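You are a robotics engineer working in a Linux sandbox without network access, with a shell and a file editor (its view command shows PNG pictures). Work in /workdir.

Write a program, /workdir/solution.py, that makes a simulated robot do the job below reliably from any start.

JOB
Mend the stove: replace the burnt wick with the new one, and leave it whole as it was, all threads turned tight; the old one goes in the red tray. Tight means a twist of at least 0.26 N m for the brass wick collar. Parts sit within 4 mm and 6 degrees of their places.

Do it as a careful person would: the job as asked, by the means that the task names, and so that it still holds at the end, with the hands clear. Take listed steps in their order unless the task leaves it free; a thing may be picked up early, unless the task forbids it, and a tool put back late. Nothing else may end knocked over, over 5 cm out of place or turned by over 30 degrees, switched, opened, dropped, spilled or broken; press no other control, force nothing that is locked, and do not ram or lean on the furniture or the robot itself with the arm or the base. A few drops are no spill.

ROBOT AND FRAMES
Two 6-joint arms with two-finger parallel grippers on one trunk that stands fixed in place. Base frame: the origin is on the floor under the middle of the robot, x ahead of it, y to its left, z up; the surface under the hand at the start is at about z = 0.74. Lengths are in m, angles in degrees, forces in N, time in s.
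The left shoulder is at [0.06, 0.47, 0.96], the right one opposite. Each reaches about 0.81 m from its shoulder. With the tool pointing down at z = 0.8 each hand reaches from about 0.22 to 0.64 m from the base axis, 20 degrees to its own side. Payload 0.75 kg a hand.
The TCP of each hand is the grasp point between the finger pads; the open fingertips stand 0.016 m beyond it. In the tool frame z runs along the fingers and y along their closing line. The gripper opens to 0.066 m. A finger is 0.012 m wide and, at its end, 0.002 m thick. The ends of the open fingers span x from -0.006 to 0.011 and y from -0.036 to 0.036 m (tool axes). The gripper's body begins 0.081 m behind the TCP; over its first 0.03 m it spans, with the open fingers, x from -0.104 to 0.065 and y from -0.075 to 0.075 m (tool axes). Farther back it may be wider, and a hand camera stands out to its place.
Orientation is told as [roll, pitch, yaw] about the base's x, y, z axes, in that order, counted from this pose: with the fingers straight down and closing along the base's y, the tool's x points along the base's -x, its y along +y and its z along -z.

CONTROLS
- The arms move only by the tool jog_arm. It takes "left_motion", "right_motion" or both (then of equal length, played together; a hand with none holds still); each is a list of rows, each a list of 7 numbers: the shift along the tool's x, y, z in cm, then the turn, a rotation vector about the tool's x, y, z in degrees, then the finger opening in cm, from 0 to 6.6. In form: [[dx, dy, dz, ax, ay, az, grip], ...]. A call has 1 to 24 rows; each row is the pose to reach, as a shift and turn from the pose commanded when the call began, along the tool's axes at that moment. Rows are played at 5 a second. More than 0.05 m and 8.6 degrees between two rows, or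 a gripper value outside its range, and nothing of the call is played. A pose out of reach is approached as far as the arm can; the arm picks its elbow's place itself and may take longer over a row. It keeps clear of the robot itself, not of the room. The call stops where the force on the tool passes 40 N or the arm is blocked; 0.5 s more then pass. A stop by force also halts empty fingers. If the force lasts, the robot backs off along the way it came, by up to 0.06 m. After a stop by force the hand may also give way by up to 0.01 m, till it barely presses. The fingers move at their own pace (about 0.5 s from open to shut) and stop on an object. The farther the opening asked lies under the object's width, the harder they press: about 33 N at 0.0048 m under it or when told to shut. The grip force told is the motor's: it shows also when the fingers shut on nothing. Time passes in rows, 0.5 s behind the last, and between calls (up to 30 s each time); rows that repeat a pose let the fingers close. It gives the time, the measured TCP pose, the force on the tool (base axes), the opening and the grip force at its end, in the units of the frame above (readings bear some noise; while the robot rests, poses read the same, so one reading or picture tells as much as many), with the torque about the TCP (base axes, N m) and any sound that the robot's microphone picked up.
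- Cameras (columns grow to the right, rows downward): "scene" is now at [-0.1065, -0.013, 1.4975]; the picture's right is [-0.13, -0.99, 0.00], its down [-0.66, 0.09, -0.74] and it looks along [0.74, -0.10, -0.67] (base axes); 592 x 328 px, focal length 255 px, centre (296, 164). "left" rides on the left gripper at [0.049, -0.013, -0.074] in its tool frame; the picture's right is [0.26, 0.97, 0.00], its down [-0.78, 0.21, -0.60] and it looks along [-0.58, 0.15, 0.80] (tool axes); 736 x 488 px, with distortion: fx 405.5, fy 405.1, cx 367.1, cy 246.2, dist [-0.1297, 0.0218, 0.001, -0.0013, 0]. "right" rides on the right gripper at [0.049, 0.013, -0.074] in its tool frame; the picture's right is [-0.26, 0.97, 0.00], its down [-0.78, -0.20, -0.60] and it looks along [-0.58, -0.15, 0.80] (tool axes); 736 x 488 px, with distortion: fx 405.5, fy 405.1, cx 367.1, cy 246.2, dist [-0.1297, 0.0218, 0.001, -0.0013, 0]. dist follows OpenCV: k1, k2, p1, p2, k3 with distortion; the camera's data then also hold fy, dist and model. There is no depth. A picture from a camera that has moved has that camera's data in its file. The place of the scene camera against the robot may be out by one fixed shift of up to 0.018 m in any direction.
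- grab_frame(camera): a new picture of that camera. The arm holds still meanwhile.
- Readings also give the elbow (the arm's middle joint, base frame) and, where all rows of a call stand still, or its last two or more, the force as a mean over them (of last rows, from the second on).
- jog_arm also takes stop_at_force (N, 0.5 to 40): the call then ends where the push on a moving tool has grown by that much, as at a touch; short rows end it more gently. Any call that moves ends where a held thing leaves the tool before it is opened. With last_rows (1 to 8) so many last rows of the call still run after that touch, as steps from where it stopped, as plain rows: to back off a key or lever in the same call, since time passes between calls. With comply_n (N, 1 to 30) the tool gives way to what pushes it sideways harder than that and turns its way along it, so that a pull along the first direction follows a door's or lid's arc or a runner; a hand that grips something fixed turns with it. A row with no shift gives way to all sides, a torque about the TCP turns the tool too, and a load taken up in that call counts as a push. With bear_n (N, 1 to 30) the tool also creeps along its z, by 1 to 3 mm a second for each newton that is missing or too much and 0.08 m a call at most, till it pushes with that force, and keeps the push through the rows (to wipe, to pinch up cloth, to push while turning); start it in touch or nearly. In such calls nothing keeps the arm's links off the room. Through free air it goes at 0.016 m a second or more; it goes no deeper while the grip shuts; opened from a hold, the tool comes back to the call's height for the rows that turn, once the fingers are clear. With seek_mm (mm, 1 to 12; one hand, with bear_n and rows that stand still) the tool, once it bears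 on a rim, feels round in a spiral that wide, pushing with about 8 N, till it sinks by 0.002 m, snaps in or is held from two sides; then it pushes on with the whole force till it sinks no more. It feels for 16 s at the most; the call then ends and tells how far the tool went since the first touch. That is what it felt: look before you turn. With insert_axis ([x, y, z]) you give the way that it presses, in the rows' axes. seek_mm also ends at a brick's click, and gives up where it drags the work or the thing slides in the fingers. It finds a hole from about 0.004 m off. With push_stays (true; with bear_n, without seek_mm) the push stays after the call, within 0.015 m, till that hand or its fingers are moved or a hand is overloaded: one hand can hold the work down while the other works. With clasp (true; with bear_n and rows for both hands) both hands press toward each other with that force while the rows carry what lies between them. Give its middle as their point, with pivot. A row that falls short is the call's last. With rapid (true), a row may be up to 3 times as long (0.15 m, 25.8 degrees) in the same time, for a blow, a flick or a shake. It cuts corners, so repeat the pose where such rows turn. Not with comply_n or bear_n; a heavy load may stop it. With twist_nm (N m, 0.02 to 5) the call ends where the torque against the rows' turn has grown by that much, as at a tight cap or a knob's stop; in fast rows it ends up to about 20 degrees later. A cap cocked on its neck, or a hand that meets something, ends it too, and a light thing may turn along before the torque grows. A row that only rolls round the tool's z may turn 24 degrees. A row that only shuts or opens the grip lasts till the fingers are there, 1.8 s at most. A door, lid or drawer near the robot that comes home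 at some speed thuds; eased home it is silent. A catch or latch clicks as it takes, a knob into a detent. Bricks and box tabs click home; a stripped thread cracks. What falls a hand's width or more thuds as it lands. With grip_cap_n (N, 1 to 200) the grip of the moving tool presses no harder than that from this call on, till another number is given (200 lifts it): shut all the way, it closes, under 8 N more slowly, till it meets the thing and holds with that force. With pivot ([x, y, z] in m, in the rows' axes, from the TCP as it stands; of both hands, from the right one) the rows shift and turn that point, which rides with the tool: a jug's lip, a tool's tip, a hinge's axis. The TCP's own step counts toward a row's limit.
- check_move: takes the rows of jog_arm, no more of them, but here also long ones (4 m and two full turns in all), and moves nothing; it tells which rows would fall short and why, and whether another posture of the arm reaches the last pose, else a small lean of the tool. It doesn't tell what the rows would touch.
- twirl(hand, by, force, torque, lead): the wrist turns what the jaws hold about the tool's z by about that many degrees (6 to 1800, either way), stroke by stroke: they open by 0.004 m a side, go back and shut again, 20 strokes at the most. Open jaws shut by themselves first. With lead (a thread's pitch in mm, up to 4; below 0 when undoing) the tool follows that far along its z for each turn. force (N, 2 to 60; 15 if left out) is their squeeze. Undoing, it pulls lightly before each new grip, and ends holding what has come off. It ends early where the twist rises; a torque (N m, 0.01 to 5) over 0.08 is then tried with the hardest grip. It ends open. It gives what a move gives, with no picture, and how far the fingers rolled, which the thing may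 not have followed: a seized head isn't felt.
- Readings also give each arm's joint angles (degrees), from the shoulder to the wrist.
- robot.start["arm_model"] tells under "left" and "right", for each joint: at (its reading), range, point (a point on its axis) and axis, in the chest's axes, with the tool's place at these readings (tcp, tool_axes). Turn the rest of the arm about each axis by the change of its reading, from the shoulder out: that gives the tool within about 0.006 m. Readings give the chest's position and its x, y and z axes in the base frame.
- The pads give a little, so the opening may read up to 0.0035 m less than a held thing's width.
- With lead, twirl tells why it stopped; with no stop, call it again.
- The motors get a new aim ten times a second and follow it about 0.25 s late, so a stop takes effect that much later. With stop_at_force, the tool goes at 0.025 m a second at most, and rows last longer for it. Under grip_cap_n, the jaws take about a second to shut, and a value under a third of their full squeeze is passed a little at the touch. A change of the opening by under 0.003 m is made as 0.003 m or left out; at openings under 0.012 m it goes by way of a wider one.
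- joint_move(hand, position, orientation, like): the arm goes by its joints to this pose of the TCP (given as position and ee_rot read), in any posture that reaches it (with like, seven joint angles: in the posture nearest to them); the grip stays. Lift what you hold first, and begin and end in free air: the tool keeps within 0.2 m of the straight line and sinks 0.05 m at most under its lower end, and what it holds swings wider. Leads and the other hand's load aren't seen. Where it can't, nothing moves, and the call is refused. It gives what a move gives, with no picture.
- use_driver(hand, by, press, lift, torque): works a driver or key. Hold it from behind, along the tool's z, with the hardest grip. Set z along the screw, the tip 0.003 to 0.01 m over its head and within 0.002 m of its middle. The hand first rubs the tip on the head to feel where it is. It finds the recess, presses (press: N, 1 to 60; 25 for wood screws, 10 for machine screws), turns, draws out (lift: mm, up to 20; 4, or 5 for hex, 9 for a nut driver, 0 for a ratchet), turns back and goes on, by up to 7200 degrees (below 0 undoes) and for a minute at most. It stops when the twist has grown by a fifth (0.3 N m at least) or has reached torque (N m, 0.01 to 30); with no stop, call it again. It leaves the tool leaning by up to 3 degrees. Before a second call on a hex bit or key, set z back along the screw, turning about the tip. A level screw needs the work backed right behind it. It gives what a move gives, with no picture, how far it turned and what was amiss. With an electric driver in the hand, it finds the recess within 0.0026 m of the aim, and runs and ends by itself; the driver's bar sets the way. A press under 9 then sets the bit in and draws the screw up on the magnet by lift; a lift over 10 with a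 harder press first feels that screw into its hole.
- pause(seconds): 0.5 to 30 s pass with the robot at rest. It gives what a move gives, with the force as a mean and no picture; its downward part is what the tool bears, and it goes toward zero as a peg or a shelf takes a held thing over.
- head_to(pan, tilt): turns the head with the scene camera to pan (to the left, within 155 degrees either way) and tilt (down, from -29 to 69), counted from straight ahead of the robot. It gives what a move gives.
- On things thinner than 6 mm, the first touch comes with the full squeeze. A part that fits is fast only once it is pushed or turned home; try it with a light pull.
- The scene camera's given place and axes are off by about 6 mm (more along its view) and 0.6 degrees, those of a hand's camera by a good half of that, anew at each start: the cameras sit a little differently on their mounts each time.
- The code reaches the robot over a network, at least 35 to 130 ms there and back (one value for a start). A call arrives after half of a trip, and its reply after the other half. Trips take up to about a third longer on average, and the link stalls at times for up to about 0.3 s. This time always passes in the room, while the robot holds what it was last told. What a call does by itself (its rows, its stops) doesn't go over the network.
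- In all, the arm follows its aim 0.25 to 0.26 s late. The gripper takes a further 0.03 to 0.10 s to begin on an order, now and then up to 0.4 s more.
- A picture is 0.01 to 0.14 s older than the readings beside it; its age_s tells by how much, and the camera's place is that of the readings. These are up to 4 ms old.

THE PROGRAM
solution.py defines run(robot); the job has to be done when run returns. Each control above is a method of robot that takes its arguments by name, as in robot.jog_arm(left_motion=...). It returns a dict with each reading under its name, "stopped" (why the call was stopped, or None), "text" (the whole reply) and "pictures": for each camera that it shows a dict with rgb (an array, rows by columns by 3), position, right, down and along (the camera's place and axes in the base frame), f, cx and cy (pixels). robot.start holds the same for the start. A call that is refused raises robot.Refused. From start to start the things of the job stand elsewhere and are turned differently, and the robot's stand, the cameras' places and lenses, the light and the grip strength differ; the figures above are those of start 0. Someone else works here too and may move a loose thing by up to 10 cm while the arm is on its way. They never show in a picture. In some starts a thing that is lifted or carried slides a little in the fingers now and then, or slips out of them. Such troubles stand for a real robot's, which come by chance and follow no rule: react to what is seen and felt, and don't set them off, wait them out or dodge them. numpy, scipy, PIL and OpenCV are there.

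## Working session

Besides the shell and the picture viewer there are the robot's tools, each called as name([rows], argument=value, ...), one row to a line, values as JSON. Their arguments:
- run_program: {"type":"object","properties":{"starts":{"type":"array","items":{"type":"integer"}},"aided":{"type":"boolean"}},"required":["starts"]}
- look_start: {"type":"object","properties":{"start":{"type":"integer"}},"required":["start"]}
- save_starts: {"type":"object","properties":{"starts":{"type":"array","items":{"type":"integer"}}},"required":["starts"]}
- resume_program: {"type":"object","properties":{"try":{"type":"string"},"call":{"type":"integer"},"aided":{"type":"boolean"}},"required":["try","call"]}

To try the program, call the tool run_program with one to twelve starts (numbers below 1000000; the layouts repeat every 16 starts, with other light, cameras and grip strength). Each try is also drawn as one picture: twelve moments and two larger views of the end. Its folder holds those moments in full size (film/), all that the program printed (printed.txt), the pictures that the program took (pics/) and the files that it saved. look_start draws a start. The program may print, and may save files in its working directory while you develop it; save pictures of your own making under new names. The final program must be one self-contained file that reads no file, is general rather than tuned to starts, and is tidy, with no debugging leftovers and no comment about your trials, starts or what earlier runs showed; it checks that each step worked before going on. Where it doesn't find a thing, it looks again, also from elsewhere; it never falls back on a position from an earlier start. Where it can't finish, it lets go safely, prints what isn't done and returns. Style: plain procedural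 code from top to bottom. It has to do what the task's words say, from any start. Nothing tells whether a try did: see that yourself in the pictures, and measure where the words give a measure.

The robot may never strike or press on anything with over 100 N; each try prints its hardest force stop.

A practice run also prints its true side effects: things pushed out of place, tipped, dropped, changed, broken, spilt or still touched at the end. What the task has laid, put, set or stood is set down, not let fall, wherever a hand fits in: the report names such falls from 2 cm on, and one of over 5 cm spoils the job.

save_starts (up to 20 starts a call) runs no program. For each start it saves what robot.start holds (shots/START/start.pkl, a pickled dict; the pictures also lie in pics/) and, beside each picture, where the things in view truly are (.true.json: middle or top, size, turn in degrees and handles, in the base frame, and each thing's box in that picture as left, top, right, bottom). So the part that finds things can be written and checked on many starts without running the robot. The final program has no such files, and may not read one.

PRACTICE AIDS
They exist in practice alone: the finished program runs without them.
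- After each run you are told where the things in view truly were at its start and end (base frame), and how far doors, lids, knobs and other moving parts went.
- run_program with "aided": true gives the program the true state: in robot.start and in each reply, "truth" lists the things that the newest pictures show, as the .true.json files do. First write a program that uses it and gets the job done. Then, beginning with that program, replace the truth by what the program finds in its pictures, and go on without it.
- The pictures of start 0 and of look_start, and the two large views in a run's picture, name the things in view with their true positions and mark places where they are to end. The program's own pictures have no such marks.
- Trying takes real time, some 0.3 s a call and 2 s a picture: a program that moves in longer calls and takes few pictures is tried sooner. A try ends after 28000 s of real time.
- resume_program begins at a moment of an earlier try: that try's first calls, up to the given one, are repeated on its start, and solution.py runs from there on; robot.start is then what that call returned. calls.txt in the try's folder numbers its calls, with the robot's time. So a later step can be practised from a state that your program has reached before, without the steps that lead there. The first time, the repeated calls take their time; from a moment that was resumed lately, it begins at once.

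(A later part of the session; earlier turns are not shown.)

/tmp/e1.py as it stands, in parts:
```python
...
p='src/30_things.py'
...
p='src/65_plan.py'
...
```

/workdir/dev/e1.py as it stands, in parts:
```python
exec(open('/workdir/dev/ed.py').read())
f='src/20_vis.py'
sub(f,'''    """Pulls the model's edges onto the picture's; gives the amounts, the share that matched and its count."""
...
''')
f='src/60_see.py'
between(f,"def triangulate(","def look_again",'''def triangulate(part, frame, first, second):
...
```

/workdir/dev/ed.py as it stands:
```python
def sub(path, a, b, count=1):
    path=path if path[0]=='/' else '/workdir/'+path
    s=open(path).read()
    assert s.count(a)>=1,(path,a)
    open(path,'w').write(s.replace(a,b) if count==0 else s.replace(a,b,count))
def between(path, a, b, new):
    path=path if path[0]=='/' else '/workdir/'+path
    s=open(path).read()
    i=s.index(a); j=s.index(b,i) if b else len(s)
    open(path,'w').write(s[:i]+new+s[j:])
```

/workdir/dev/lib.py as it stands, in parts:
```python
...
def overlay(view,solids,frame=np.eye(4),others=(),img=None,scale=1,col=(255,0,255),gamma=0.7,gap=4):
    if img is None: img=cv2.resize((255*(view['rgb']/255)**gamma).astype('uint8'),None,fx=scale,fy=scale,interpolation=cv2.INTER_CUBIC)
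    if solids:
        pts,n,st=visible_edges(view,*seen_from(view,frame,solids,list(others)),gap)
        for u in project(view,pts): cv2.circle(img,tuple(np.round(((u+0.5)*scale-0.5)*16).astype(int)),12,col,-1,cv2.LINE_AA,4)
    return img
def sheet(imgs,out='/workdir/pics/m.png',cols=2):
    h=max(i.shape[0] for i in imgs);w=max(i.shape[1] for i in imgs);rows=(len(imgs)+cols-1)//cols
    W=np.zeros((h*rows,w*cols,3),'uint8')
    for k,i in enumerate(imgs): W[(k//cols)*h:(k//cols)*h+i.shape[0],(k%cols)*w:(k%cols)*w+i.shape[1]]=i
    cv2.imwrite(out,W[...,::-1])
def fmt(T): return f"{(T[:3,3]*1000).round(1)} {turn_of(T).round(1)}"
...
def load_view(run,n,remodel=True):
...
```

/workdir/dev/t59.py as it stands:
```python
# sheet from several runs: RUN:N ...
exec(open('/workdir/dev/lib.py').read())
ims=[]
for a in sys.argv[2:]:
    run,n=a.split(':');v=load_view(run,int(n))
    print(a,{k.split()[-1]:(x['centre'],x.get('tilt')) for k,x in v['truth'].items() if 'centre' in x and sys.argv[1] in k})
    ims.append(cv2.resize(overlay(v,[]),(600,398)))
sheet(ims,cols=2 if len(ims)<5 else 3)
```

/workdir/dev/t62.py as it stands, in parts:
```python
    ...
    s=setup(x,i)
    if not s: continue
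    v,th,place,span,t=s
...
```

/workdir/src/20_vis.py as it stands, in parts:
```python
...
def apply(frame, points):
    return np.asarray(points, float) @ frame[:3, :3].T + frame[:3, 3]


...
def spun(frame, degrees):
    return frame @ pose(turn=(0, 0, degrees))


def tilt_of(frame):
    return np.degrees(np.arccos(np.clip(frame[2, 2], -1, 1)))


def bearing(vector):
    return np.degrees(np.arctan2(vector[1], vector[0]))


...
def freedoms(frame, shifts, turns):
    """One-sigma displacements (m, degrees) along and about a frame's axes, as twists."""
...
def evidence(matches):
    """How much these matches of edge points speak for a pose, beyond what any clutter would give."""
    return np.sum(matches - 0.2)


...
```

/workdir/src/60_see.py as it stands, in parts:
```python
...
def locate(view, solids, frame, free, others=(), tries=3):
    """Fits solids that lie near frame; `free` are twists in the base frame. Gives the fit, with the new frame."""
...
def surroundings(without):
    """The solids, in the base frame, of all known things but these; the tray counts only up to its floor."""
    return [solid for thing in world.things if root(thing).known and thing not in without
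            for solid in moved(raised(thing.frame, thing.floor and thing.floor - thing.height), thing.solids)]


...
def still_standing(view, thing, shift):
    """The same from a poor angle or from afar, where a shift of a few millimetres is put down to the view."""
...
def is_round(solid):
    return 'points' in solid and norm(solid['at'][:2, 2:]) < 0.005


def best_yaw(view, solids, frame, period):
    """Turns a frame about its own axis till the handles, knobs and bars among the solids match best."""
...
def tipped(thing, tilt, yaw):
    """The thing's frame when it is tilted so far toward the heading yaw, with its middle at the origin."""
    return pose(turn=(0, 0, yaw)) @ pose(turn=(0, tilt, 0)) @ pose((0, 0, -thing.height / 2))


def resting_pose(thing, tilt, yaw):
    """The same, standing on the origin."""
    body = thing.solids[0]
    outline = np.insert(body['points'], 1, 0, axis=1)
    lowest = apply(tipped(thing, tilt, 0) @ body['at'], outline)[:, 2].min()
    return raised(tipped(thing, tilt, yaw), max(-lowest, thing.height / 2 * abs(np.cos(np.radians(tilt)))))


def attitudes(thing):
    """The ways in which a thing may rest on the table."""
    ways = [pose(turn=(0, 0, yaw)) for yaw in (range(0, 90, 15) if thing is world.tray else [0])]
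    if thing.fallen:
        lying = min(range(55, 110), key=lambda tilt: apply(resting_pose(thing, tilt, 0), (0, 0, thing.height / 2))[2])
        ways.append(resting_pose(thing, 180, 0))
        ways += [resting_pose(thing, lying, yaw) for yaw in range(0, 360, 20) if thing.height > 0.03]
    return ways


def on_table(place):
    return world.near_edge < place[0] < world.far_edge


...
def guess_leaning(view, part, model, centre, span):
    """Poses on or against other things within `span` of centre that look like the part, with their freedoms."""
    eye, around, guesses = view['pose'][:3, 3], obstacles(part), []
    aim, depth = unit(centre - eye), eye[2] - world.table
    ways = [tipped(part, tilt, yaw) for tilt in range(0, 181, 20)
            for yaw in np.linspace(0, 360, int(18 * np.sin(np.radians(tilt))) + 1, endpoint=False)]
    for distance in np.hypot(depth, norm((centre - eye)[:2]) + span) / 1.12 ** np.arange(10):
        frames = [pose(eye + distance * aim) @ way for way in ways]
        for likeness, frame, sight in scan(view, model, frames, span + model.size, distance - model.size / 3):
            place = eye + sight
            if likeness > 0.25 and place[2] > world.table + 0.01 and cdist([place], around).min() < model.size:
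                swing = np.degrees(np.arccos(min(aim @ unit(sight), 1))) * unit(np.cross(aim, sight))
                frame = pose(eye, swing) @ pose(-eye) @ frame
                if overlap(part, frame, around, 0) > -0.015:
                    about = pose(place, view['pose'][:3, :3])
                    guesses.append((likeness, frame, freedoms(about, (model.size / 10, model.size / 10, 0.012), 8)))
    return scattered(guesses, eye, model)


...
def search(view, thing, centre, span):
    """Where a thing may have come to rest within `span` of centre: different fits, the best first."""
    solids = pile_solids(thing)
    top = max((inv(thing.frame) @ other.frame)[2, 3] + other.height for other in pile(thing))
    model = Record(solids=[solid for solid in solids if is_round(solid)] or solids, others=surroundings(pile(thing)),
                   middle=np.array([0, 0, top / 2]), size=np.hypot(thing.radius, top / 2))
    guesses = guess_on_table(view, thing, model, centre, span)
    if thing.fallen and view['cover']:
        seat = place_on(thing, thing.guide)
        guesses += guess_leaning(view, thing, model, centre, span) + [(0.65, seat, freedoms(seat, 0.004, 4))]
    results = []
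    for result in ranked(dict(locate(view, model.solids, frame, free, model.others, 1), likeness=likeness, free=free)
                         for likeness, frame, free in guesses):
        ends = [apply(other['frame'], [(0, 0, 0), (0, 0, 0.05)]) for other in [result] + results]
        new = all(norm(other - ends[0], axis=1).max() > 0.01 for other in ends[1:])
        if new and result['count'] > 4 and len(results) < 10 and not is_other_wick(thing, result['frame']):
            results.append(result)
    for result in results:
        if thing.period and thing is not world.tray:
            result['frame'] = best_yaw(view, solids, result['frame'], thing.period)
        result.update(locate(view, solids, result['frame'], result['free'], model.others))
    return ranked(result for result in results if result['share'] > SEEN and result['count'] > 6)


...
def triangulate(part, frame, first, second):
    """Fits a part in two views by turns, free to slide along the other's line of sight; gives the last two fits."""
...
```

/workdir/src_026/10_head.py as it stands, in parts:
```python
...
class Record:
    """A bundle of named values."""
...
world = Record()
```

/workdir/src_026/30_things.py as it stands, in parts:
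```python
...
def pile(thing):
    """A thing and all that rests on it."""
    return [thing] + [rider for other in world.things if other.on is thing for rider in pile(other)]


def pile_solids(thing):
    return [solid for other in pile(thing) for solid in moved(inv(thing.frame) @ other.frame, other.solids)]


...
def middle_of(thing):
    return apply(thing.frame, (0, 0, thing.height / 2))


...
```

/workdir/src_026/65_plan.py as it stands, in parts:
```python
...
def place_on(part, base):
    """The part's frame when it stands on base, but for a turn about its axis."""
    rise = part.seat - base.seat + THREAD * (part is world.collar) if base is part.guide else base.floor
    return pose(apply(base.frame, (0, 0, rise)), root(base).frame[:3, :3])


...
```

```bash
cd /workdir && export OMP_NUM_THREADS=1 OPENBLAS_NUM_THREADS=1 && cat > dev/t72.py <<'E'
exec(open('/workdir/dev/lib.py').read())
run='026_start105'
tc=np.array([0.559,0.319,0.814])
for n in (86,90,93):
    v=load_view(run,n);part=world.rest
    solids=pile_solids(part);top=part.height
    model = Record(solids=[solid for solid in solids if is_round(solid)] or solids, others=surroundings(pile(part)),
                   middle=np.array([0, 0, top / 2]), size=np.hypot(part.radius, top / 2))
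    eye,ax=v['pose'][:3,3],v['pose'][:3,2]
    place=middle_of(part) if n==86 else eye+ax*(0.754-eye[2])/ax[2]
    G=guess_leaning(v,part,model,place,0.16)
    print(n,len(G))
    for li,f,fr in G:
        r=locate(v,model.solids,f,fr,model.others,1)
        e=norm(apply(r['frame'],model.middle)-tc)
        if e<0.05:
            g=best_yaw(v,solids,r['frame'],90);r2=locate(v,solids,g,fr,model.others)
            print(round(li,2),(apply(f,model.middle)*1000).round(),round(tilt_of(f)),round(bearing(f[:,2])),'->',round(r['share'],2),round(r['count']),round(e*1000),round(tilt_of(r['frame'])),'->',round(r2['share'],2),round(r2['count']),round(norm(apply(r2['frame'],model.middle)-tc)*1000))
    print([round(g[0],2) for g in G])
E
python dev/t72.py; python dev/t59.py rest 026_start105:90 026_start105:93 026_start32:12 026_start32:13
```

```text
86 36
0.49 [558. 344. 824.] 77 63 -> 0.14 16 20 73 -> 0.52 93 4
0.49 [592. 341. 787.] 77 63 -> 0.25 26 40 79 -> 0.41 59 42
0.49 [582. 336. 782.] 106 -98 -> 0.09 13 37 109 -> 0.13 21 38
0.48 [558. 333. 823.] 106 -98 -> 0.13 21 6 107 -> 0.22 34 7
0.47 [571. 321. 775.] 100 66 -> 0.17 28 36 99 -> 0.25 50 29
0.47 [557. 322. 822.] 99 66 -> 0.24 44 11 96 -> 0.24 51 14
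0.46 [546. 302. 816.] 78 -116 -> 0.21 33 22 82 -> 0.25 35 27
0.46 [542. 329. 863.] 106 -98 -> 0.11 18 45 106 -> 0.12 21 41
0.44 [560. 306. 770.] 78 -115 -> 0.19 29 44 84 -> 0.23 28 47
[np.float32(0.52), np.float32(0.52), np.float32(0.52), np.float32(0.51), np.float32(0.51), np.float32(0.51), np.float32(0.5), np.float32(0.5), np.float32(0.5), np.float32(0.5), np.float32(0.5), np.float32(0.5), np.float32(0.5), np.float32(0.5), np.float32(0.5), np.float32(0.49), np.float32(0.49), np.float32(0.49), np.float32(0.49), np.float32(0.48), np.float32(0.48), np.float32(0.47), np.float32(0.47), np.float32(0.46), np.float32(0.46), np.float32(0.44), np.float32(0.48), np.float32(0.48), np.float32(0.48), np.float32(0.46), np.float32(0.46), np.float32(0.45), np.float32(0.46), np.float32(0.46), np.float32(0.45), np.float32(0.45)]
90 36
[np.float32(0.6), np.float32(0.52), np.float32(0.52), np.float32(0.52), np.float32(0.52), np.float32(0.5), np.float32(0.48), np.float32(0.46), np.float32(0.46), np.float32(0.45), np.float32(0.42), np.float32(0.42), np.float32(0.41), np.float32(0.41), np.float32(0.41), np.float32(0.4), np.float32(0.57), np.float32(0.53), np.float32(0.53), np.float32(0.52), np.float32(0.51), np.float32(0.49), np.float32(0.48), np.float32(0.47), np.float32(0.47), np.float32(0.46), np.float32(0.49), np.float32(0.47), np.float32(0.46), np.float32(0.41), np.float32(0.41), np.float32(0.4), np.float32(0.44), np.float32(0.41), np.float32(0.37), np.float32(0.34)]
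93 34
0.4 [553. 301. 790.] 94 -133 -> 0.23 41 24 97 -> 0.2 31 24
0.42 [528. 301. 814.] 94 -135 -> 0.11 18 46 94 -> 0.16 27 41
0.41 [536. 318. 819.] 83 49 -> 0.15 40 20 84 -> 0.21 63 22
0.4 [561. 318. 795.] 84 50 -> 0.21 49 12 83 -> 0.21 60 5
0.38 [540. 329. 821.] 67 83 -> 0.22 56 16 64 -> 0.34 70 11
0.37 [530. 311. 811.] 82 28 -> 0.1 19 32 81 -> 0.12 19 41
0.37 [593. 309. 781.] 83 50 -> 0.22 44 37 85 -> 0.21 46 37
[np.float32(0.55), np.float32(0.54), np.float32(0.51), np.float32(0.5), np.float32(0.45), np.float32(0.43), np.float32(0.42), np.float32(0.41), np.float32(0.41), np.float32(0.41), np.float32(0.41), np.float32(0.4), np.float32(0.4), np.float32(0.4), np.float32(0.39), np.float32(0.39), np.float32(0.45), np.float32(0.42), np.float32(0.41), np.float32(0.4), np.float32(0.38), np.float32(0.38), np.float32(0.38), np.float32(0.37), np.float32(0.37), np.float32(0.37), np.float32(0.44), np.float32(0.42), np.float32(0.38), np.float32(0.38), np.float32(0.33), np.float32(0.29), np.float32(0.27), np.float32(0.26)]
026_start105:90 {'rest': ([0.557, 0.32, 0.814], 69)}
026_start105:93 {'rest': ([0.559, 0.319, 0.814], 68)}
026_start32:12 {'rest': ([0.591, 0.43, 0.754], 0)}
026_start32:13 {'rest': ([0.591, 0.43, 0.754], 0)}
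```

View /workdir/pics/m.png

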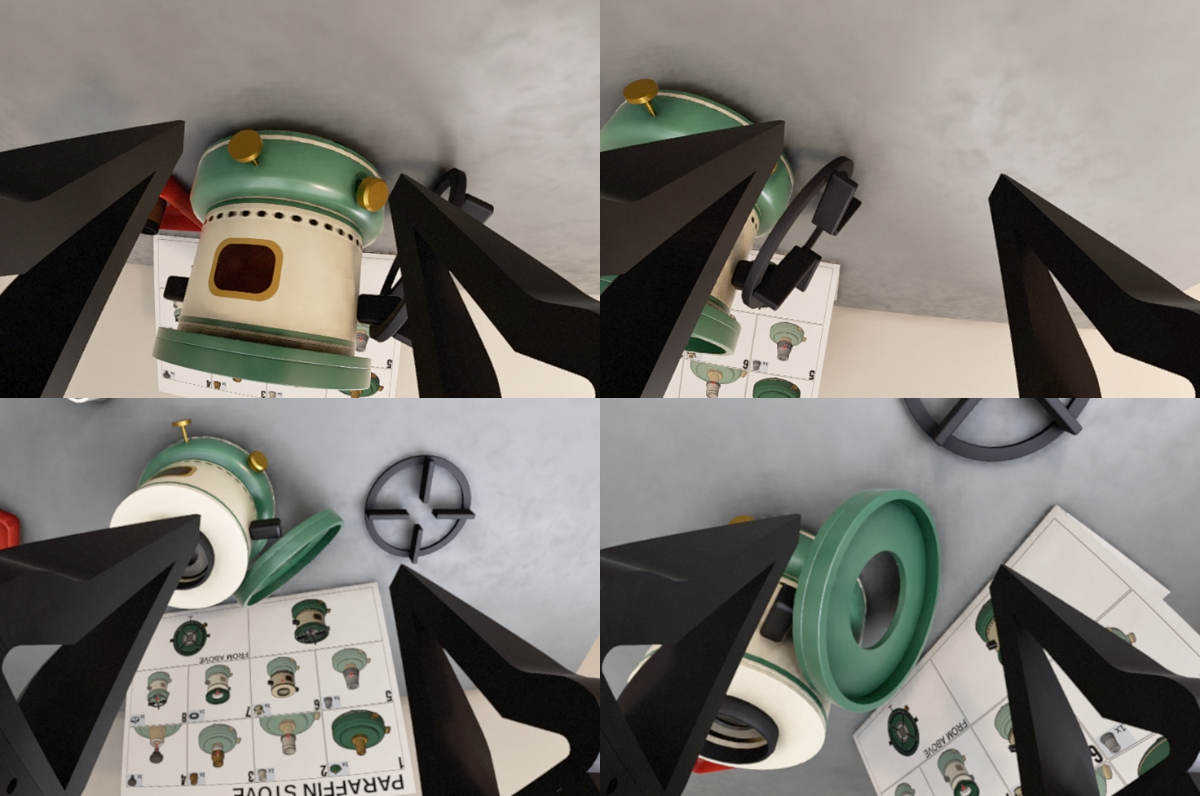

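```bash
cd /workdir && cat > dev/e2.py <<'E'
exec(open('/workdir/dev/ed.py').read())
sub('src/20_vis.py',"np.sum(matches - 0.2)","np.sum(matches - 0.33)")
f='src/60_see.py'
between(f,"def attitudes(thing):","def on_table",'''def spins(thing, frames):
    """These frames, each in the turns about its own axis that a search must try for a square or four-barred thing."""
    return [spun(frame, yaw) for frame in frames for yaw in (range(0, 90, 15) if thing.period == 90 else [0])]


def attitudes(thing):
    """The ways in which a thing may rest on the table."""
    ways = [np.eye(4)]
    if thing.fallen:
        lying = min(range(55, 110), key=lambda tilt: apply(resting_pose(thing, tilt, 0), (0, 0, thing.height / 2))[2])
        ways.append(resting_pose(thing, 180, 0))
        ways += [resting_pose(thing, lying, yaw) for yaw in range(0, 360, 20) if thing.height > 0.03]
    return spins(thing, ways)


''')
sub(f,'''    ways = [tipped(part, tilt, yaw) for tilt in range(0, 181, 20)
            for yaw in np.linspace(0, 360, int(18 * np.sin(np.radians(tilt))) + 1, endpoint=False)]
''','''    ways = spins(part, [tipped(part, tilt, yaw) for tilt in range(0, 181, 20)
                        for yaw in np.linspace(0, 360, int(18 * np.sin(np.radians(tilt))) + 1, endpoint=False)])[::2]
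''' if 0 else '''    ways = spins(part, [tipped(part, tilt, yaw) for tilt in range(0, 181, 20)
                        for yaw in np.linspace(0, 360, int(18 * np.sin(np.radians(tilt))) + 1, endpoint=False)])
''')
sub(f,'''    model = Record(solids=[solid for solid in solids if is_round(solid)] or solids, others=surroundings(pile(thing)),
                   middle=np.array([0, 0, top / 2]), size=np.hypot(thing.radius, top / 2))
''','''    model = Record(solids=[solid for solid in solids if is_round(solid) or thing.period == 90],
                   others=surroundings(pile(thing)), middle=np.array([0, 0, top / 2]),
                   size=np.hypot(thing.radius, top / 2))
''')
sub(f,'''        seat = place_on(thing, thing.guide)
        guesses += guess_leaning(view, thing, model, centre, span) + [(0.65, seat, freedoms(seat, 0.004, 4))]
''','''        guesses += guess_leaning(view, thing, model, centre, span)
        guesses += [(0.65, seat, freedoms(seat, 0.004, 4)) for seat in spins(thing, [place_on(thing, thing.guide)])]
''')
sub(f,"        if thing.period and thing is not world.tray:\n","        if thing.period > 90:\n")
E
python dev/e2.py; export OMP_NUM_THREADS=1 OPENBLAS_NUM_THREADS=1
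sed -i 's/    if not s: continue/    if not s or (os.environ.get("ONLY","") not in x[2]): continue/; 1a import os' dev/t62.py
cat > dev/osum.py <<'E'
import re,os
os.system('cat /workdir/dev/o0.txt /workdir/dev/o1.txt | sort -s -k1,1 > /workdir/dev/o.txt')
L=open('/workdir/dev/o.txt').read().split('\n');ok=0
for i,l in enumerate(L):
    if 'TRI' in l:
        rows=re.findall(r'([\d.]+) ([\d.]+) ev (-?\d+) e (\d+),(-?\d+)',l)
        acc=[r for r in rows if min(float(r[0]),float(r[1]))>0.35 and float(r[0])+float(r[1])>1]
        if acc and int(acc[0][3])<=11 and abs(int(acc[0][4]))<=5: ok+=1
        else: print(L[i-1][:170]);print('    ',l[:170])
    elif 'rank None' in l and 'TRI' not in L[i+1]: print(l[:150])
    elif 'Error' in l: print(l)
print('ok',ok)
E
(ONLY=rest timeout 550 python dev/t62.py 0 > dev/o0.txt 2>&1 &) ; ONLY=rest timeout 550 python dev/t62.py 1 > dev/o1.txt 2>&1; while pgrep -f t62.py >/dev/null; do sleep 2; done; python dev/osum.py; cut -c1-150 dev/o.txt
```

```text
026_start105:90 pan rest tilt 69 d 12 rank None 22s  0.47/0.65/32 149,-67 | 0.36/0.45/84 136,104
     026_start105:90   TRI 0.43 0.00 ev 4 e 134,-68 | 0.47 0.08 ev -1 e 148,-66 | 0.32 0.06 ev -39 e 127,106
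026_start29:9 pan rest tilt 5 d 1 rank 0 23s  0.41/0.65/67 5,0 | 0.36/0.65/61 5,0
     026_start29:9   TRI 0.49 0.43 ev 53 e 5,0 | 0.47 0.45 ev 49 e 5,0 | 0.42 0.37 ev 26 e 5,0
ok 23
021_start0:16 pan rest tilt 0 d 6 rank 0 21s  0.82/0.57/208 5,0 | 0.41/0.48/78 16,176
021_start0:16   TRI 0.82 0.83 ev 307 e 4,0 | 0.55 0.59 ev 117 e 24,180
021_start0:23 pan rest tilt 180 d 0 rank 0 22s  0.85/0.58/207 5,-0
021_start0:23   TRI 0.85 0.85 ev 278 e 7,-0
023_start9:9 pan rest tilt 0 d 0 rank 0 25s  0.58/0.65/72 6,0 | 0.48/0.39/46 11,11
023_start9:9   TRI 0.62 0.66 ev 89 e 4,0 | 0.53 0.41 ev 22 e 11,9 | 0.48 0.35 ev 14 e 12,11
024_start19:69 pan rest tilt 0 d 7 rank 0 21s  0.83/0.60/212 8,0 | 0.36/0.51/80 1,174
024_start19:69   TRI 0.83 0.83 ev 308 e 8,0 | 0.63 0.60 ev 138 e 25,180 | 0.61 0.60 ev 135 e 25,180
024_start23:67 pan rest tilt 0 d 8 rank 0 23s  0.75/0.67/160 7,0 | 0.38/0.68/80 4,178
024_start23:67   TRI 0.75 0.77 ev 247 e 3,0 | 0.61 0.53 ev 112 e 24,180
025_start29:13 pan rest tilt 0 d 4 rank 0 23s  0.62/0.65/80 4,0 | 0.47/0.36/107 101,80
025_start29:13   TRI 0.62 0.66 ev 88 e 4,0 | 0.47 0.48 ev 44 e 4,5 | 0.32 0.26 ev -4 e 56,97
025_start29:18 pan rest tilt 0 d 1 rank 0 24s  0.55/0.65/62 7,0 | 0.59/0.45/61 11,13
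025_start29:18   TRI 0.57 0.69 ev 62 e 5,0 | 0.59 0.54 ev 38 e 11,12 | 0.35 0.37 ev 5 e 21,173
025_start29:22 pan rest tilt 0 d 3 rank 0 24s  0.65/0.65/83 6,0 | 0.50/0.37/92 125,80
025_start29:22   TRI 0.64 0.77 ev 87 e 3,0 | 0.40 0.00 ev 2 e 158,178 | 0.31 0.04 ev -84 e 114,80
025_start29:85 pan rest tilt 0 d 0 rank 0 22s  0.86/0.62/247 5,0
025_start29:85   TRI 0.87 0.85 ev 342 e 4,0
025_start29:9 pan rest tilt 0 d 1 rank 0 25s  0.57/0.65/66 6,0 | 0.58/0.45/62 11,14
025_start29:9   TRI 0.59 0.71 ev 63 e 4,0 | 0.52 0.51 ev 27 e 22,177 | 0.52 0.49 ev 25 e 14,15
025_start31:9 pan rest tilt 0 d 0 rank 0 20s  0.86/0.67/250 5,0
025_start31:9   TRI 0.86 0.83 ev 338 e 5,0
025_start34:13 pan rest tilt 0 d 4 rank 0 24s  0.65/0.65/49 3,0
025_start34:13   TRI 0.63 0.64 ev 68 e 3,0
025_start34:9 pan rest tilt 0 d 0 rank 0 25s  0.58/0.65/67 6,0 | 0.58/0.36/64 11,12
025_start34:9   TRI 0.59 0.61 ev 62 e 4,0 | 0.58 0.62 ev 62 e 3,0 | 0.42 0.50 ev 31 e 15,173
025_start36:100 pan rest tilt 0 d 3 rank 0 22s  0.60/0.65/82 5,0 | 0.37/0.35/17 75,129
025_start36:100   TRI 0.60 0.54 ev 75 e 5,1 | 0.33 0.24 ev -5 e 78,123
025_start36:91 pan rest tilt 0 d 0 rank 0 24s  0.46/0.65/53 6,0 | 0.65/0.37/75 129,89
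025_start36:91   TRI 0.52 0.56 ev 38 e 5,0 | 0.60 0.39 ev 24 e 6,6 | 0.50 0.44 ev 16 e 23,176
025_start36:96 pan rest tilt 0 d 0 rank 0 24s  0.53/0.65/73 6,1 | 0.61/0.36/86 129,89
025_start36:96   TRI 0.54 0.49 ev 42 e 6,0 | 0.37 0.44 ev 8 e 13,16 | 0.42 0.26 ev 5 e 20,178
025_start37:9 pan rest tilt 0 d 12 rank 0 21s  0.75/0.54/192 8,0 | 0.45/0.48/120 7,2
025_start37:9   TRI 0.75 0.80 ev 258 e 6,0 | 0.75 0.80 ev 257 e 6,0 | 0.76 0.80 ev 257 e 6,0
026_start103:9 pan rest tilt 5 d 6 rank 0 24s  0.64/0.65/112 4,0
026_start103:9   TRI 0.65 0.62 ev 122 e 3,-0
026_start104:9 pan rest tilt 0 d 0 rank 0 23s  0.49/0.65/57 7,0 | 0.48/0.41/78 14,178
026_start104:9   TRI 0.52 0.58 ev 58 e 6,0 | 0.43 0.58 ev 49 e 6,0 | 0.42 0.35 ev 20 e 7,5
026_start105:86 pan rest tilt 69 d 4 rank 0 23s  0.70/0.44/111 7,-0 | 0.66/0.44/102 41,34
026_start105:86   TRI 0.70 0.72 ev 134 e 6,-0 | 0.70 0.72 ev 134 e 6,-0 | 0.70 0.72 ev 134 e 6,-0
026_start105:90 pan rest tilt 69 d 12 rank None 22s  0.47/0.65/32 149,-67 | 0.36/0.45/84 136,104
026_start105:90   TRI 0.43 0.00 ev 4 e 134,-68 | 0.47 0.08 ev -1 e 148,-66 | 0.32 0.06 ev -39 e 127,106
026_start105:93 pan rest tilt 68 d 7 rank 0 21s  0.77/0.43/146 5,1 | 0.40/0.42/66 36,-1
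026_start105:93   TRI 0.77 0.72 ev 172 e 3,0 | 0.76 0.72 ev 171 e 3,0
026_start29:70 pan rest tilt 0 d 0 rank 0 20s  0.87/0.65/252 5,0 | 0.52/0.29/40 236,64
026_start29:70   TRI 0.87 0.85 ev 343 e 5,0 | 0.50 0.00 ev 13 e 236,64 | 0.43 0.00 ev 9 e 233,66
026_start29:9 pan rest tilt 5 d 1 rank 0 23s  0.41/0.65/67 5,0 | 0.36/0.65/61 5,0
026_start29:9   TRI 0.49 0.43 ev 53 e 5,0 | 0.47 0.45 ev 49 e 5,0 | 0.42 0.37 ev 26 e 5,0
026_start34:9 pan rest tilt 0 d 0 rank 0 22s  0.64/0.65/83 6,0 | 0.54/0.37/48 10,13
026_start34:9   TRI 0.64 0.71 ev 94 e 5,0 | 0.40 0.48 ev 31 e 16,175 | 0.55 0.43 ev 31 e 9,12
```

```bash
cd /workdir && export OMP_NUM_THREADS=1 OPENBLAS_NUM_THREADS=1; grep -m4 "search(.,pan\|triangulate" runs/026_start29/dbg.txt | sed -e 's/  */ /g'| cut -c1-200; cat > dev/t70.py <<'E'
exec(open('/workdir/dev/lib.py').read())
run='026_start29'
second=load_view(run,10);first=load_view(run,9);still_standing(first,world.tank,0.006)
part=world.rest
res=search(first,part,middle_of(part),0.16)
print([x for k,x in first['truth'].items() if 'rest' in k])
for r in res: print(fmt(r['frame']),r['share'])
pair=triangulate(part,res[0]['frame'],first,second)
print(fmt(pair[1]['frame']))
sheet([overlay(v,part.solids,p['frame'],surroundings([part]),scale=1.3) for v,p in zip((first,second),pair)])
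E
python dev/t70.py
```

```text
 search(.,pan rest,.,0.16) -> ['sh 0.61 li 0.65 n 98 [550. 249. 901.] tilt 5 yaw 0']
 triangulate(pan rest,.,.,.) -> sh 0.60 0.62 [549. 247. 917.] tilt 5
 search(.,pan rest,.,0.16) -> ['sh 0.87 li 0.48 n 251 [589. 526. 738.] tilt 0 yaw -39', 'sh 0.38 li 0.53 n 90 [573. 527. 765.] tilt 174 yaw 142']
 triangulate(pan rest,.,.,.) -> sh 0.87 0.84 [588. 524. 752.] tilt 0
[{'name': 'iron pan rest', 'centre': [0.548, 0.251, 0.92], 'size': [0.149, 0.149, 0.028], 'yaw': -90.0, 'tilt': 5, 'foot_top_z': [0.896, 0.943]}]
[549.5 249.4 902.4] [ 3.4  3.9 14.6] 0.4078496974940078
[549.6 249.7 902.4] [ 3.6  3.6 30.5] 0.3611924288311156
[593.9 136.6 944.1] [ 81.9  31.7 -71.6] 0.5591904824916538
[562.3 241.5 873.1] [ 18.4  -6.5 -80. ] 0.5321765781268503
[547.4 241.2 898.5] [ 0.4 13.6 82.6] 0.4221797479319104
[547.3 244.2 890.5] [ 16.8  -1.3 -80.4] 0.36563258693968365
[548.4 248.2 903.6] [ 3.7  3.8 14.1]
```

View /workdir/pics/m.png

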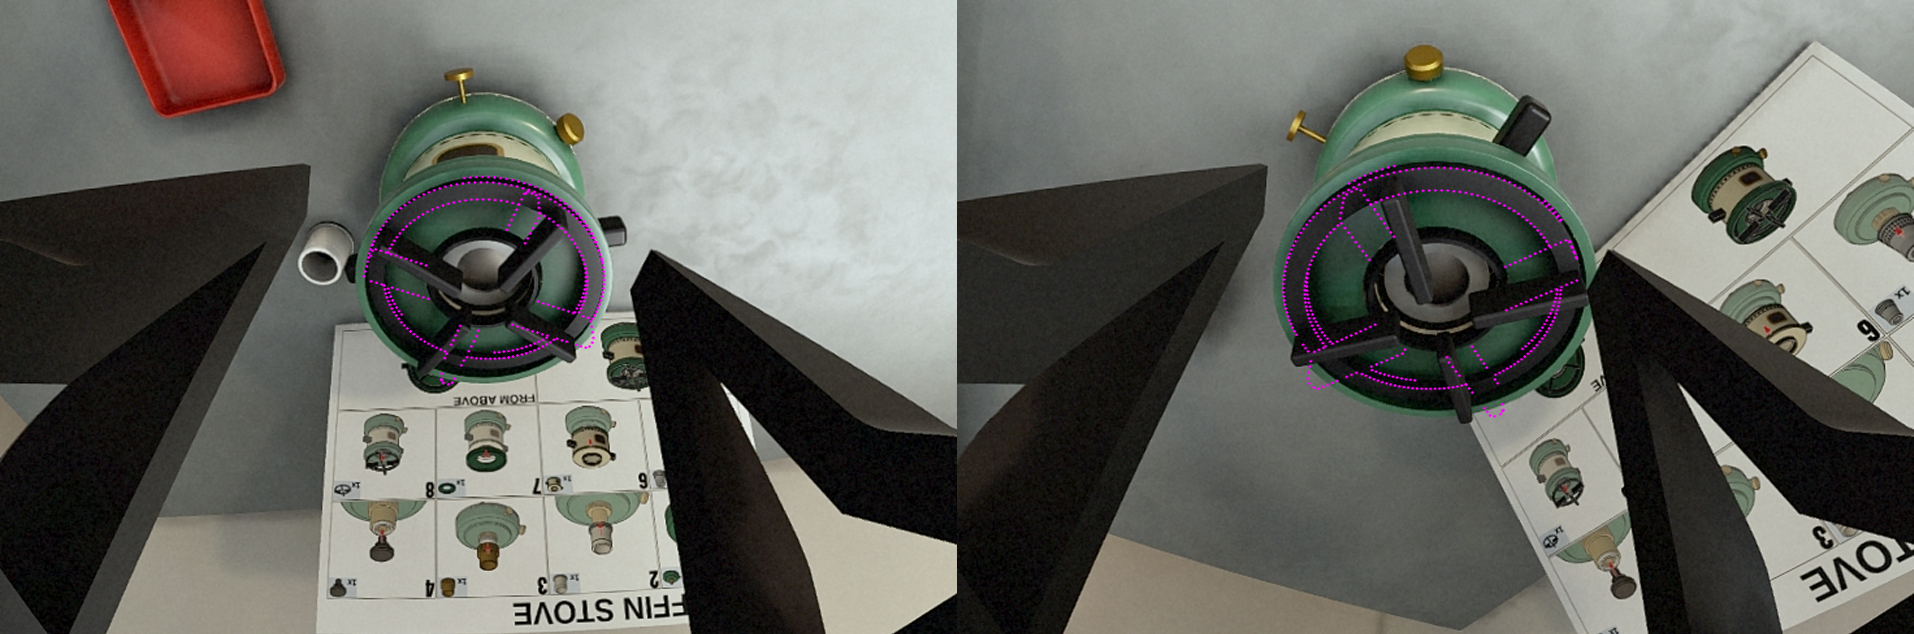

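```bash
cd /workdir && export OMP_NUM_THREADS=1 OPENBLAS_NUM_THREADS=1; python - <<'E'
exec(open('/workdir/dev/ed.py').read())
sub('src/60_see.py',"        if thing.period > 90:\n","        if thing.period:\n")
E
cat dev/t68.py | head -30; cat dev/t40.py; python - <<'E'
import pickle,json,glob
s=pickle.load(open('/workdir/shots/5/start.pkl','rb'))
m=s['arm_model']['left'];print({k:m[k] for k in('range','point')}, s['chest position'])
print(s['pictures']['scene']['position'])
E
python - <<'E'
import cv2,glob,json,numpy as np
fs=sorted(glob.glob('/workdir/runs/026_start101/pics/*scene.png'));print(fs)
for f in fs[1:]: print(json.load(open(f.replace('.png','.json'))))
ims=[cv2.resize(cv2.imread(f),None,fx=2,fy=2,interpolation=cv2.INTER_CUBIC) for f in fs[-2:]]
cv2.imwrite('/workdir/pics/m.png',np.vstack(ims))
E
```

```text
# head camera searches with the present code
exec(open('/workdir/dev/lib.py').read())
runs=sorted(glob.glob('/workdir/runs/02[345]_*'))[int(sys.argv[1])::2]
for run in runs:
    run=run.split('/')[-1];line=run
    v=load_view(run,1);w2=load_view(run,8);true={t.name:t.frame[:3,3].copy() for t in world.things};v=load_view(run,1)
    for th in (world.tank,world.tray,world.new_wick):
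        R=search(v,th,WORK_AREA,0.75)
        if R:
            e=norm((R[0]['frame'][:3,3]-true[th.name])[:2])*1000
            line+=f" | {e:3.0f} ({R[0]['share']:.2f},{R[0]['likeness']:.2f}) tilt {tilt_of(R[0]['frame']):.1f} "+str([f"{r['share']:.2f},{r['likeness']:.2f}" for r in R[1:] if norm(r['frame'][:3,3]-R[0]['frame'][:3,3])>0.04][:1])
            shift_pile(th,R[0]['frame']);th.known=True
        else: line+=' | none'
    print(line,flush=True)
"""planning coverage for fallen parts"""
exec(open('/workdir/dev/lib.py').read())
rng=np.random.default_rng(int(sys.argv[1]))
for trial in range(int(sys.argv[2])):
    s=rng.integers(16)
    st=pickle.load(open(f'/workdir/shots/{s}/start.pkl','rb'))
    T={x['name']:x for x in json.load(open(glob.glob(f'/workdir/shots/{s}/**/*scene*.true.json',recursive=True)[0]))['things']}
    vars(world).update(table=0.74,near_edge=0.22,far_edge=0.76,parks={})
    world.arms={h:new_arm(st,h) for h in('left','right')};world.worker=world.arms['left'];describe_things();w=world
    for th,n in((w.tank,'stove chimney'),(w.tray,'stove scrap'),(w.new_wick,'new wick')):
        shift_pile(th,pose([*T[n].get('centre',T[n].get('top'))[:2],0.74]));th.known=True
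    for p in [w.spreader,w.collar]+w.covers[1:]: choose_park(p)
    order=w.covers[::-1]+[w.collar,w.old_wick]
    k=rng.integers(int(sys.argv[3]) if len(sys.argv)>3 else 0,7);part=order[k]
    for p in order[:k]: p.on=None;p.frame=w.parks.pop(p).frame
    dest=w.parks[part].frame[:3,3] if part in w.parks else w.tray.frame[:3,3]
    part.on=None;part.fallen=True;ways=attitudes(part)
    way=ways[1] if len(ways)==2 or rng.random()<0.3 else ways[rng.integers(2,len(ways))]
    for _ in range(1000):
        pl=w.tank.frame[:3,3]+rng.random()*(dest-w.tank.frame[:3,3])+np.r_[rng.normal(0,0.07,2),0]
        f=pose(pl)@way
        P=apply(f,part.points[1:])
        if on_table(pl) and pl[0]<0.68 and norm((P-w.tank.frame[:3,3])[:,:2],axis=1).min()>0.087 and cdist(P,obstacles(part)).min()>0.004 and all(norm((P-t.frame[:3,3])[:,:2],axis=1).min()>min(t.radius,0.07 if t in(w.chimney,w.tank) else 1) for t in w.things if t is not part): break
    part.frame=f;base=part.guide if rng.random()<0.5 and part is not w.old_wick else (w.tray if part is w.old_wick else choose_park(part))
    t=time.time();o=f'{s} {part.name:14} at {(middle_of(part)[:2]*1000).round()} tilt {tilt_of(f):.0f} to {bearing(f[:,2])-heading_to(w.worker,pl):.0f} base {base.name}: '
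    try:
        arm,hold,grip=choose_pick(part,base)
        if not plan_pick(part,part.frame,base):
            fr=plan_shift(part,[(arm,hold,grip)])[1]
            o+=f"SHIFT {arm.name} {('side','ends')[part.lying.index(hold)] if hold in part.lying else 'top' if hold is part.top else 'foot'} wl {180-tilt_of(f@grip):.0f} to {fr[:2,3].round(2)} wl {180-tilt_of(fr@grip):.0f}; "
            part.frame=f=fr;arm,hold,grip=choose_pick(part,base)
        o+=f"{arm.name} {'foot' if hold is part.foot else 'top'} lean {min(tilt_of(grip),180-tilt_of(grip)):.0f} wl {180-tilt_of(f@grip):.0f} q {posture(arm,f@grip)[3:].round()}"
        if hold is part.foot:
            fr,g2=plan_hand_over(arm,part,grip);tk=other_arm(arm)
            o+=f" HO {apply(fr,(0,0,part.height/2)).round(2)} qg {posture(arm,fr@grip).round()} qt {posture(tk,fr@g2).round()}"
            arm,grip=tk,g2;part.frame=fr
        arm.held=part
        for stop in chain([base],stopovers(part,base)):
            goal=placement(arm,part,stop,grip,0.002 if stop.solids else SPARE)
            if goal is not None: o+=f" -> {stop.name} {'' if stop is base else 'via'} {goal[:2,3].round(2)} wl {180-tilt_of(goal@grip):.0f}";break
        else: o+=' NO STOP'
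    except GiveUp as e:
        o+='GIVEUP '+str([len(list(picks(part,f,h))) for h in (*part.lying,part.top,part.foot)])
        near=min((t for t in w.things if t is not part),key=lambda t:cdist([middle_of(part)],apply(t.frame,t.points)).min())
        o+=f" near {near.name} {cdist([middle_of(part)],apply(near.frame,near.points)).min()*1000:.0f}"
        a=w.worker;gs=[g for h in (*part.lying,part.top,part.foot) for g in [(h,g) for g in grips(a,part,f,h)] if tilt_of(f@g[1])>120]
        gs=[(h,g) for h,g in gs if reachable(a,f@g,SPARE) and reachable(a,backed(f@g,STANDOFF),SPARE)]
        sf=[shortfall(a,posture(a,f@g),h.opening,obstacles(part),0) for h,g in gs]
        s0=[shortfall(a,posture(a,f@g),h.opening,np.zeros((1,3)),0) for h,g in gs]
        o+=f" reach {len(gs)} short {min(sf,default=9)*1000:.0f} bare {min(s0,default=9)*1000:.0f} headroom {headroom(part,f)*1000:.0f}"
    print(o,f'{time.time()-t:.0f}s',flush=True)
{'range': [[-175.0, 175.0], [-104.0, 70.0], [0.0, 0.0], [2.0, 178.0], [-175.0, 175.0], [-105.0, 126.0], [-175.0, 175.0]], 'point': [[0.06, 0.47, -0.048], [0.06, 0.47, 0.0], [0.06, 0.47, 0.0], [0.0502, 0.4758, 0.3056], [0.2213, 0.3741, 0.3256], [0.3069, 0.3233, 0.3355], [0.3051, 0.3244, 0.2308]]} [0.0001, -0.0002, 0.9601]
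[-0.1056  0.0064  1.4979]
['/workdir/runs/026_start101/pics/000_scene.png', '/workdir/runs/026_start101/pics/005_scene.png', '/workdir/runs/026_start101/pics/226_scene.png', '/workdir/runs/026_start101/pics/228_scene.png']
{'position': [-0.1123, 0.0001, 1.4871], 'right': [0.0011, -1.0, 0.0], 'down': [-0.7434, -0.0008, -0.6688], 'along': [0.6688, 0.0008, -0.7434], 'f': 221.3, 'cx': 296.0, 'cy': 164.0, 'age_s': 0.115}
{'position': [-0.1123, 0.0001, 1.4871], 'right': [0.0011, -1.0, 0.0], 'down': [-0.7434, -0.0008, -0.6689], 'along': [0.6689, 0.0007, -0.7434], 'f': 221.3, 'cx': 296.0, 'cy': 164.0, 'age_s': 0.127}
{'position': [-0.1152, 0.0425, 1.4972], 'right': [0.4205, -0.9073, 0.0], 'down': [-0.6087, -0.2821, -0.7415], 'along': [0.6728, 0.3118, -0.6709], 'f': 221.3, 'cx': 296.0, 'cy': 164.0, 'age_s': 0.127}
```

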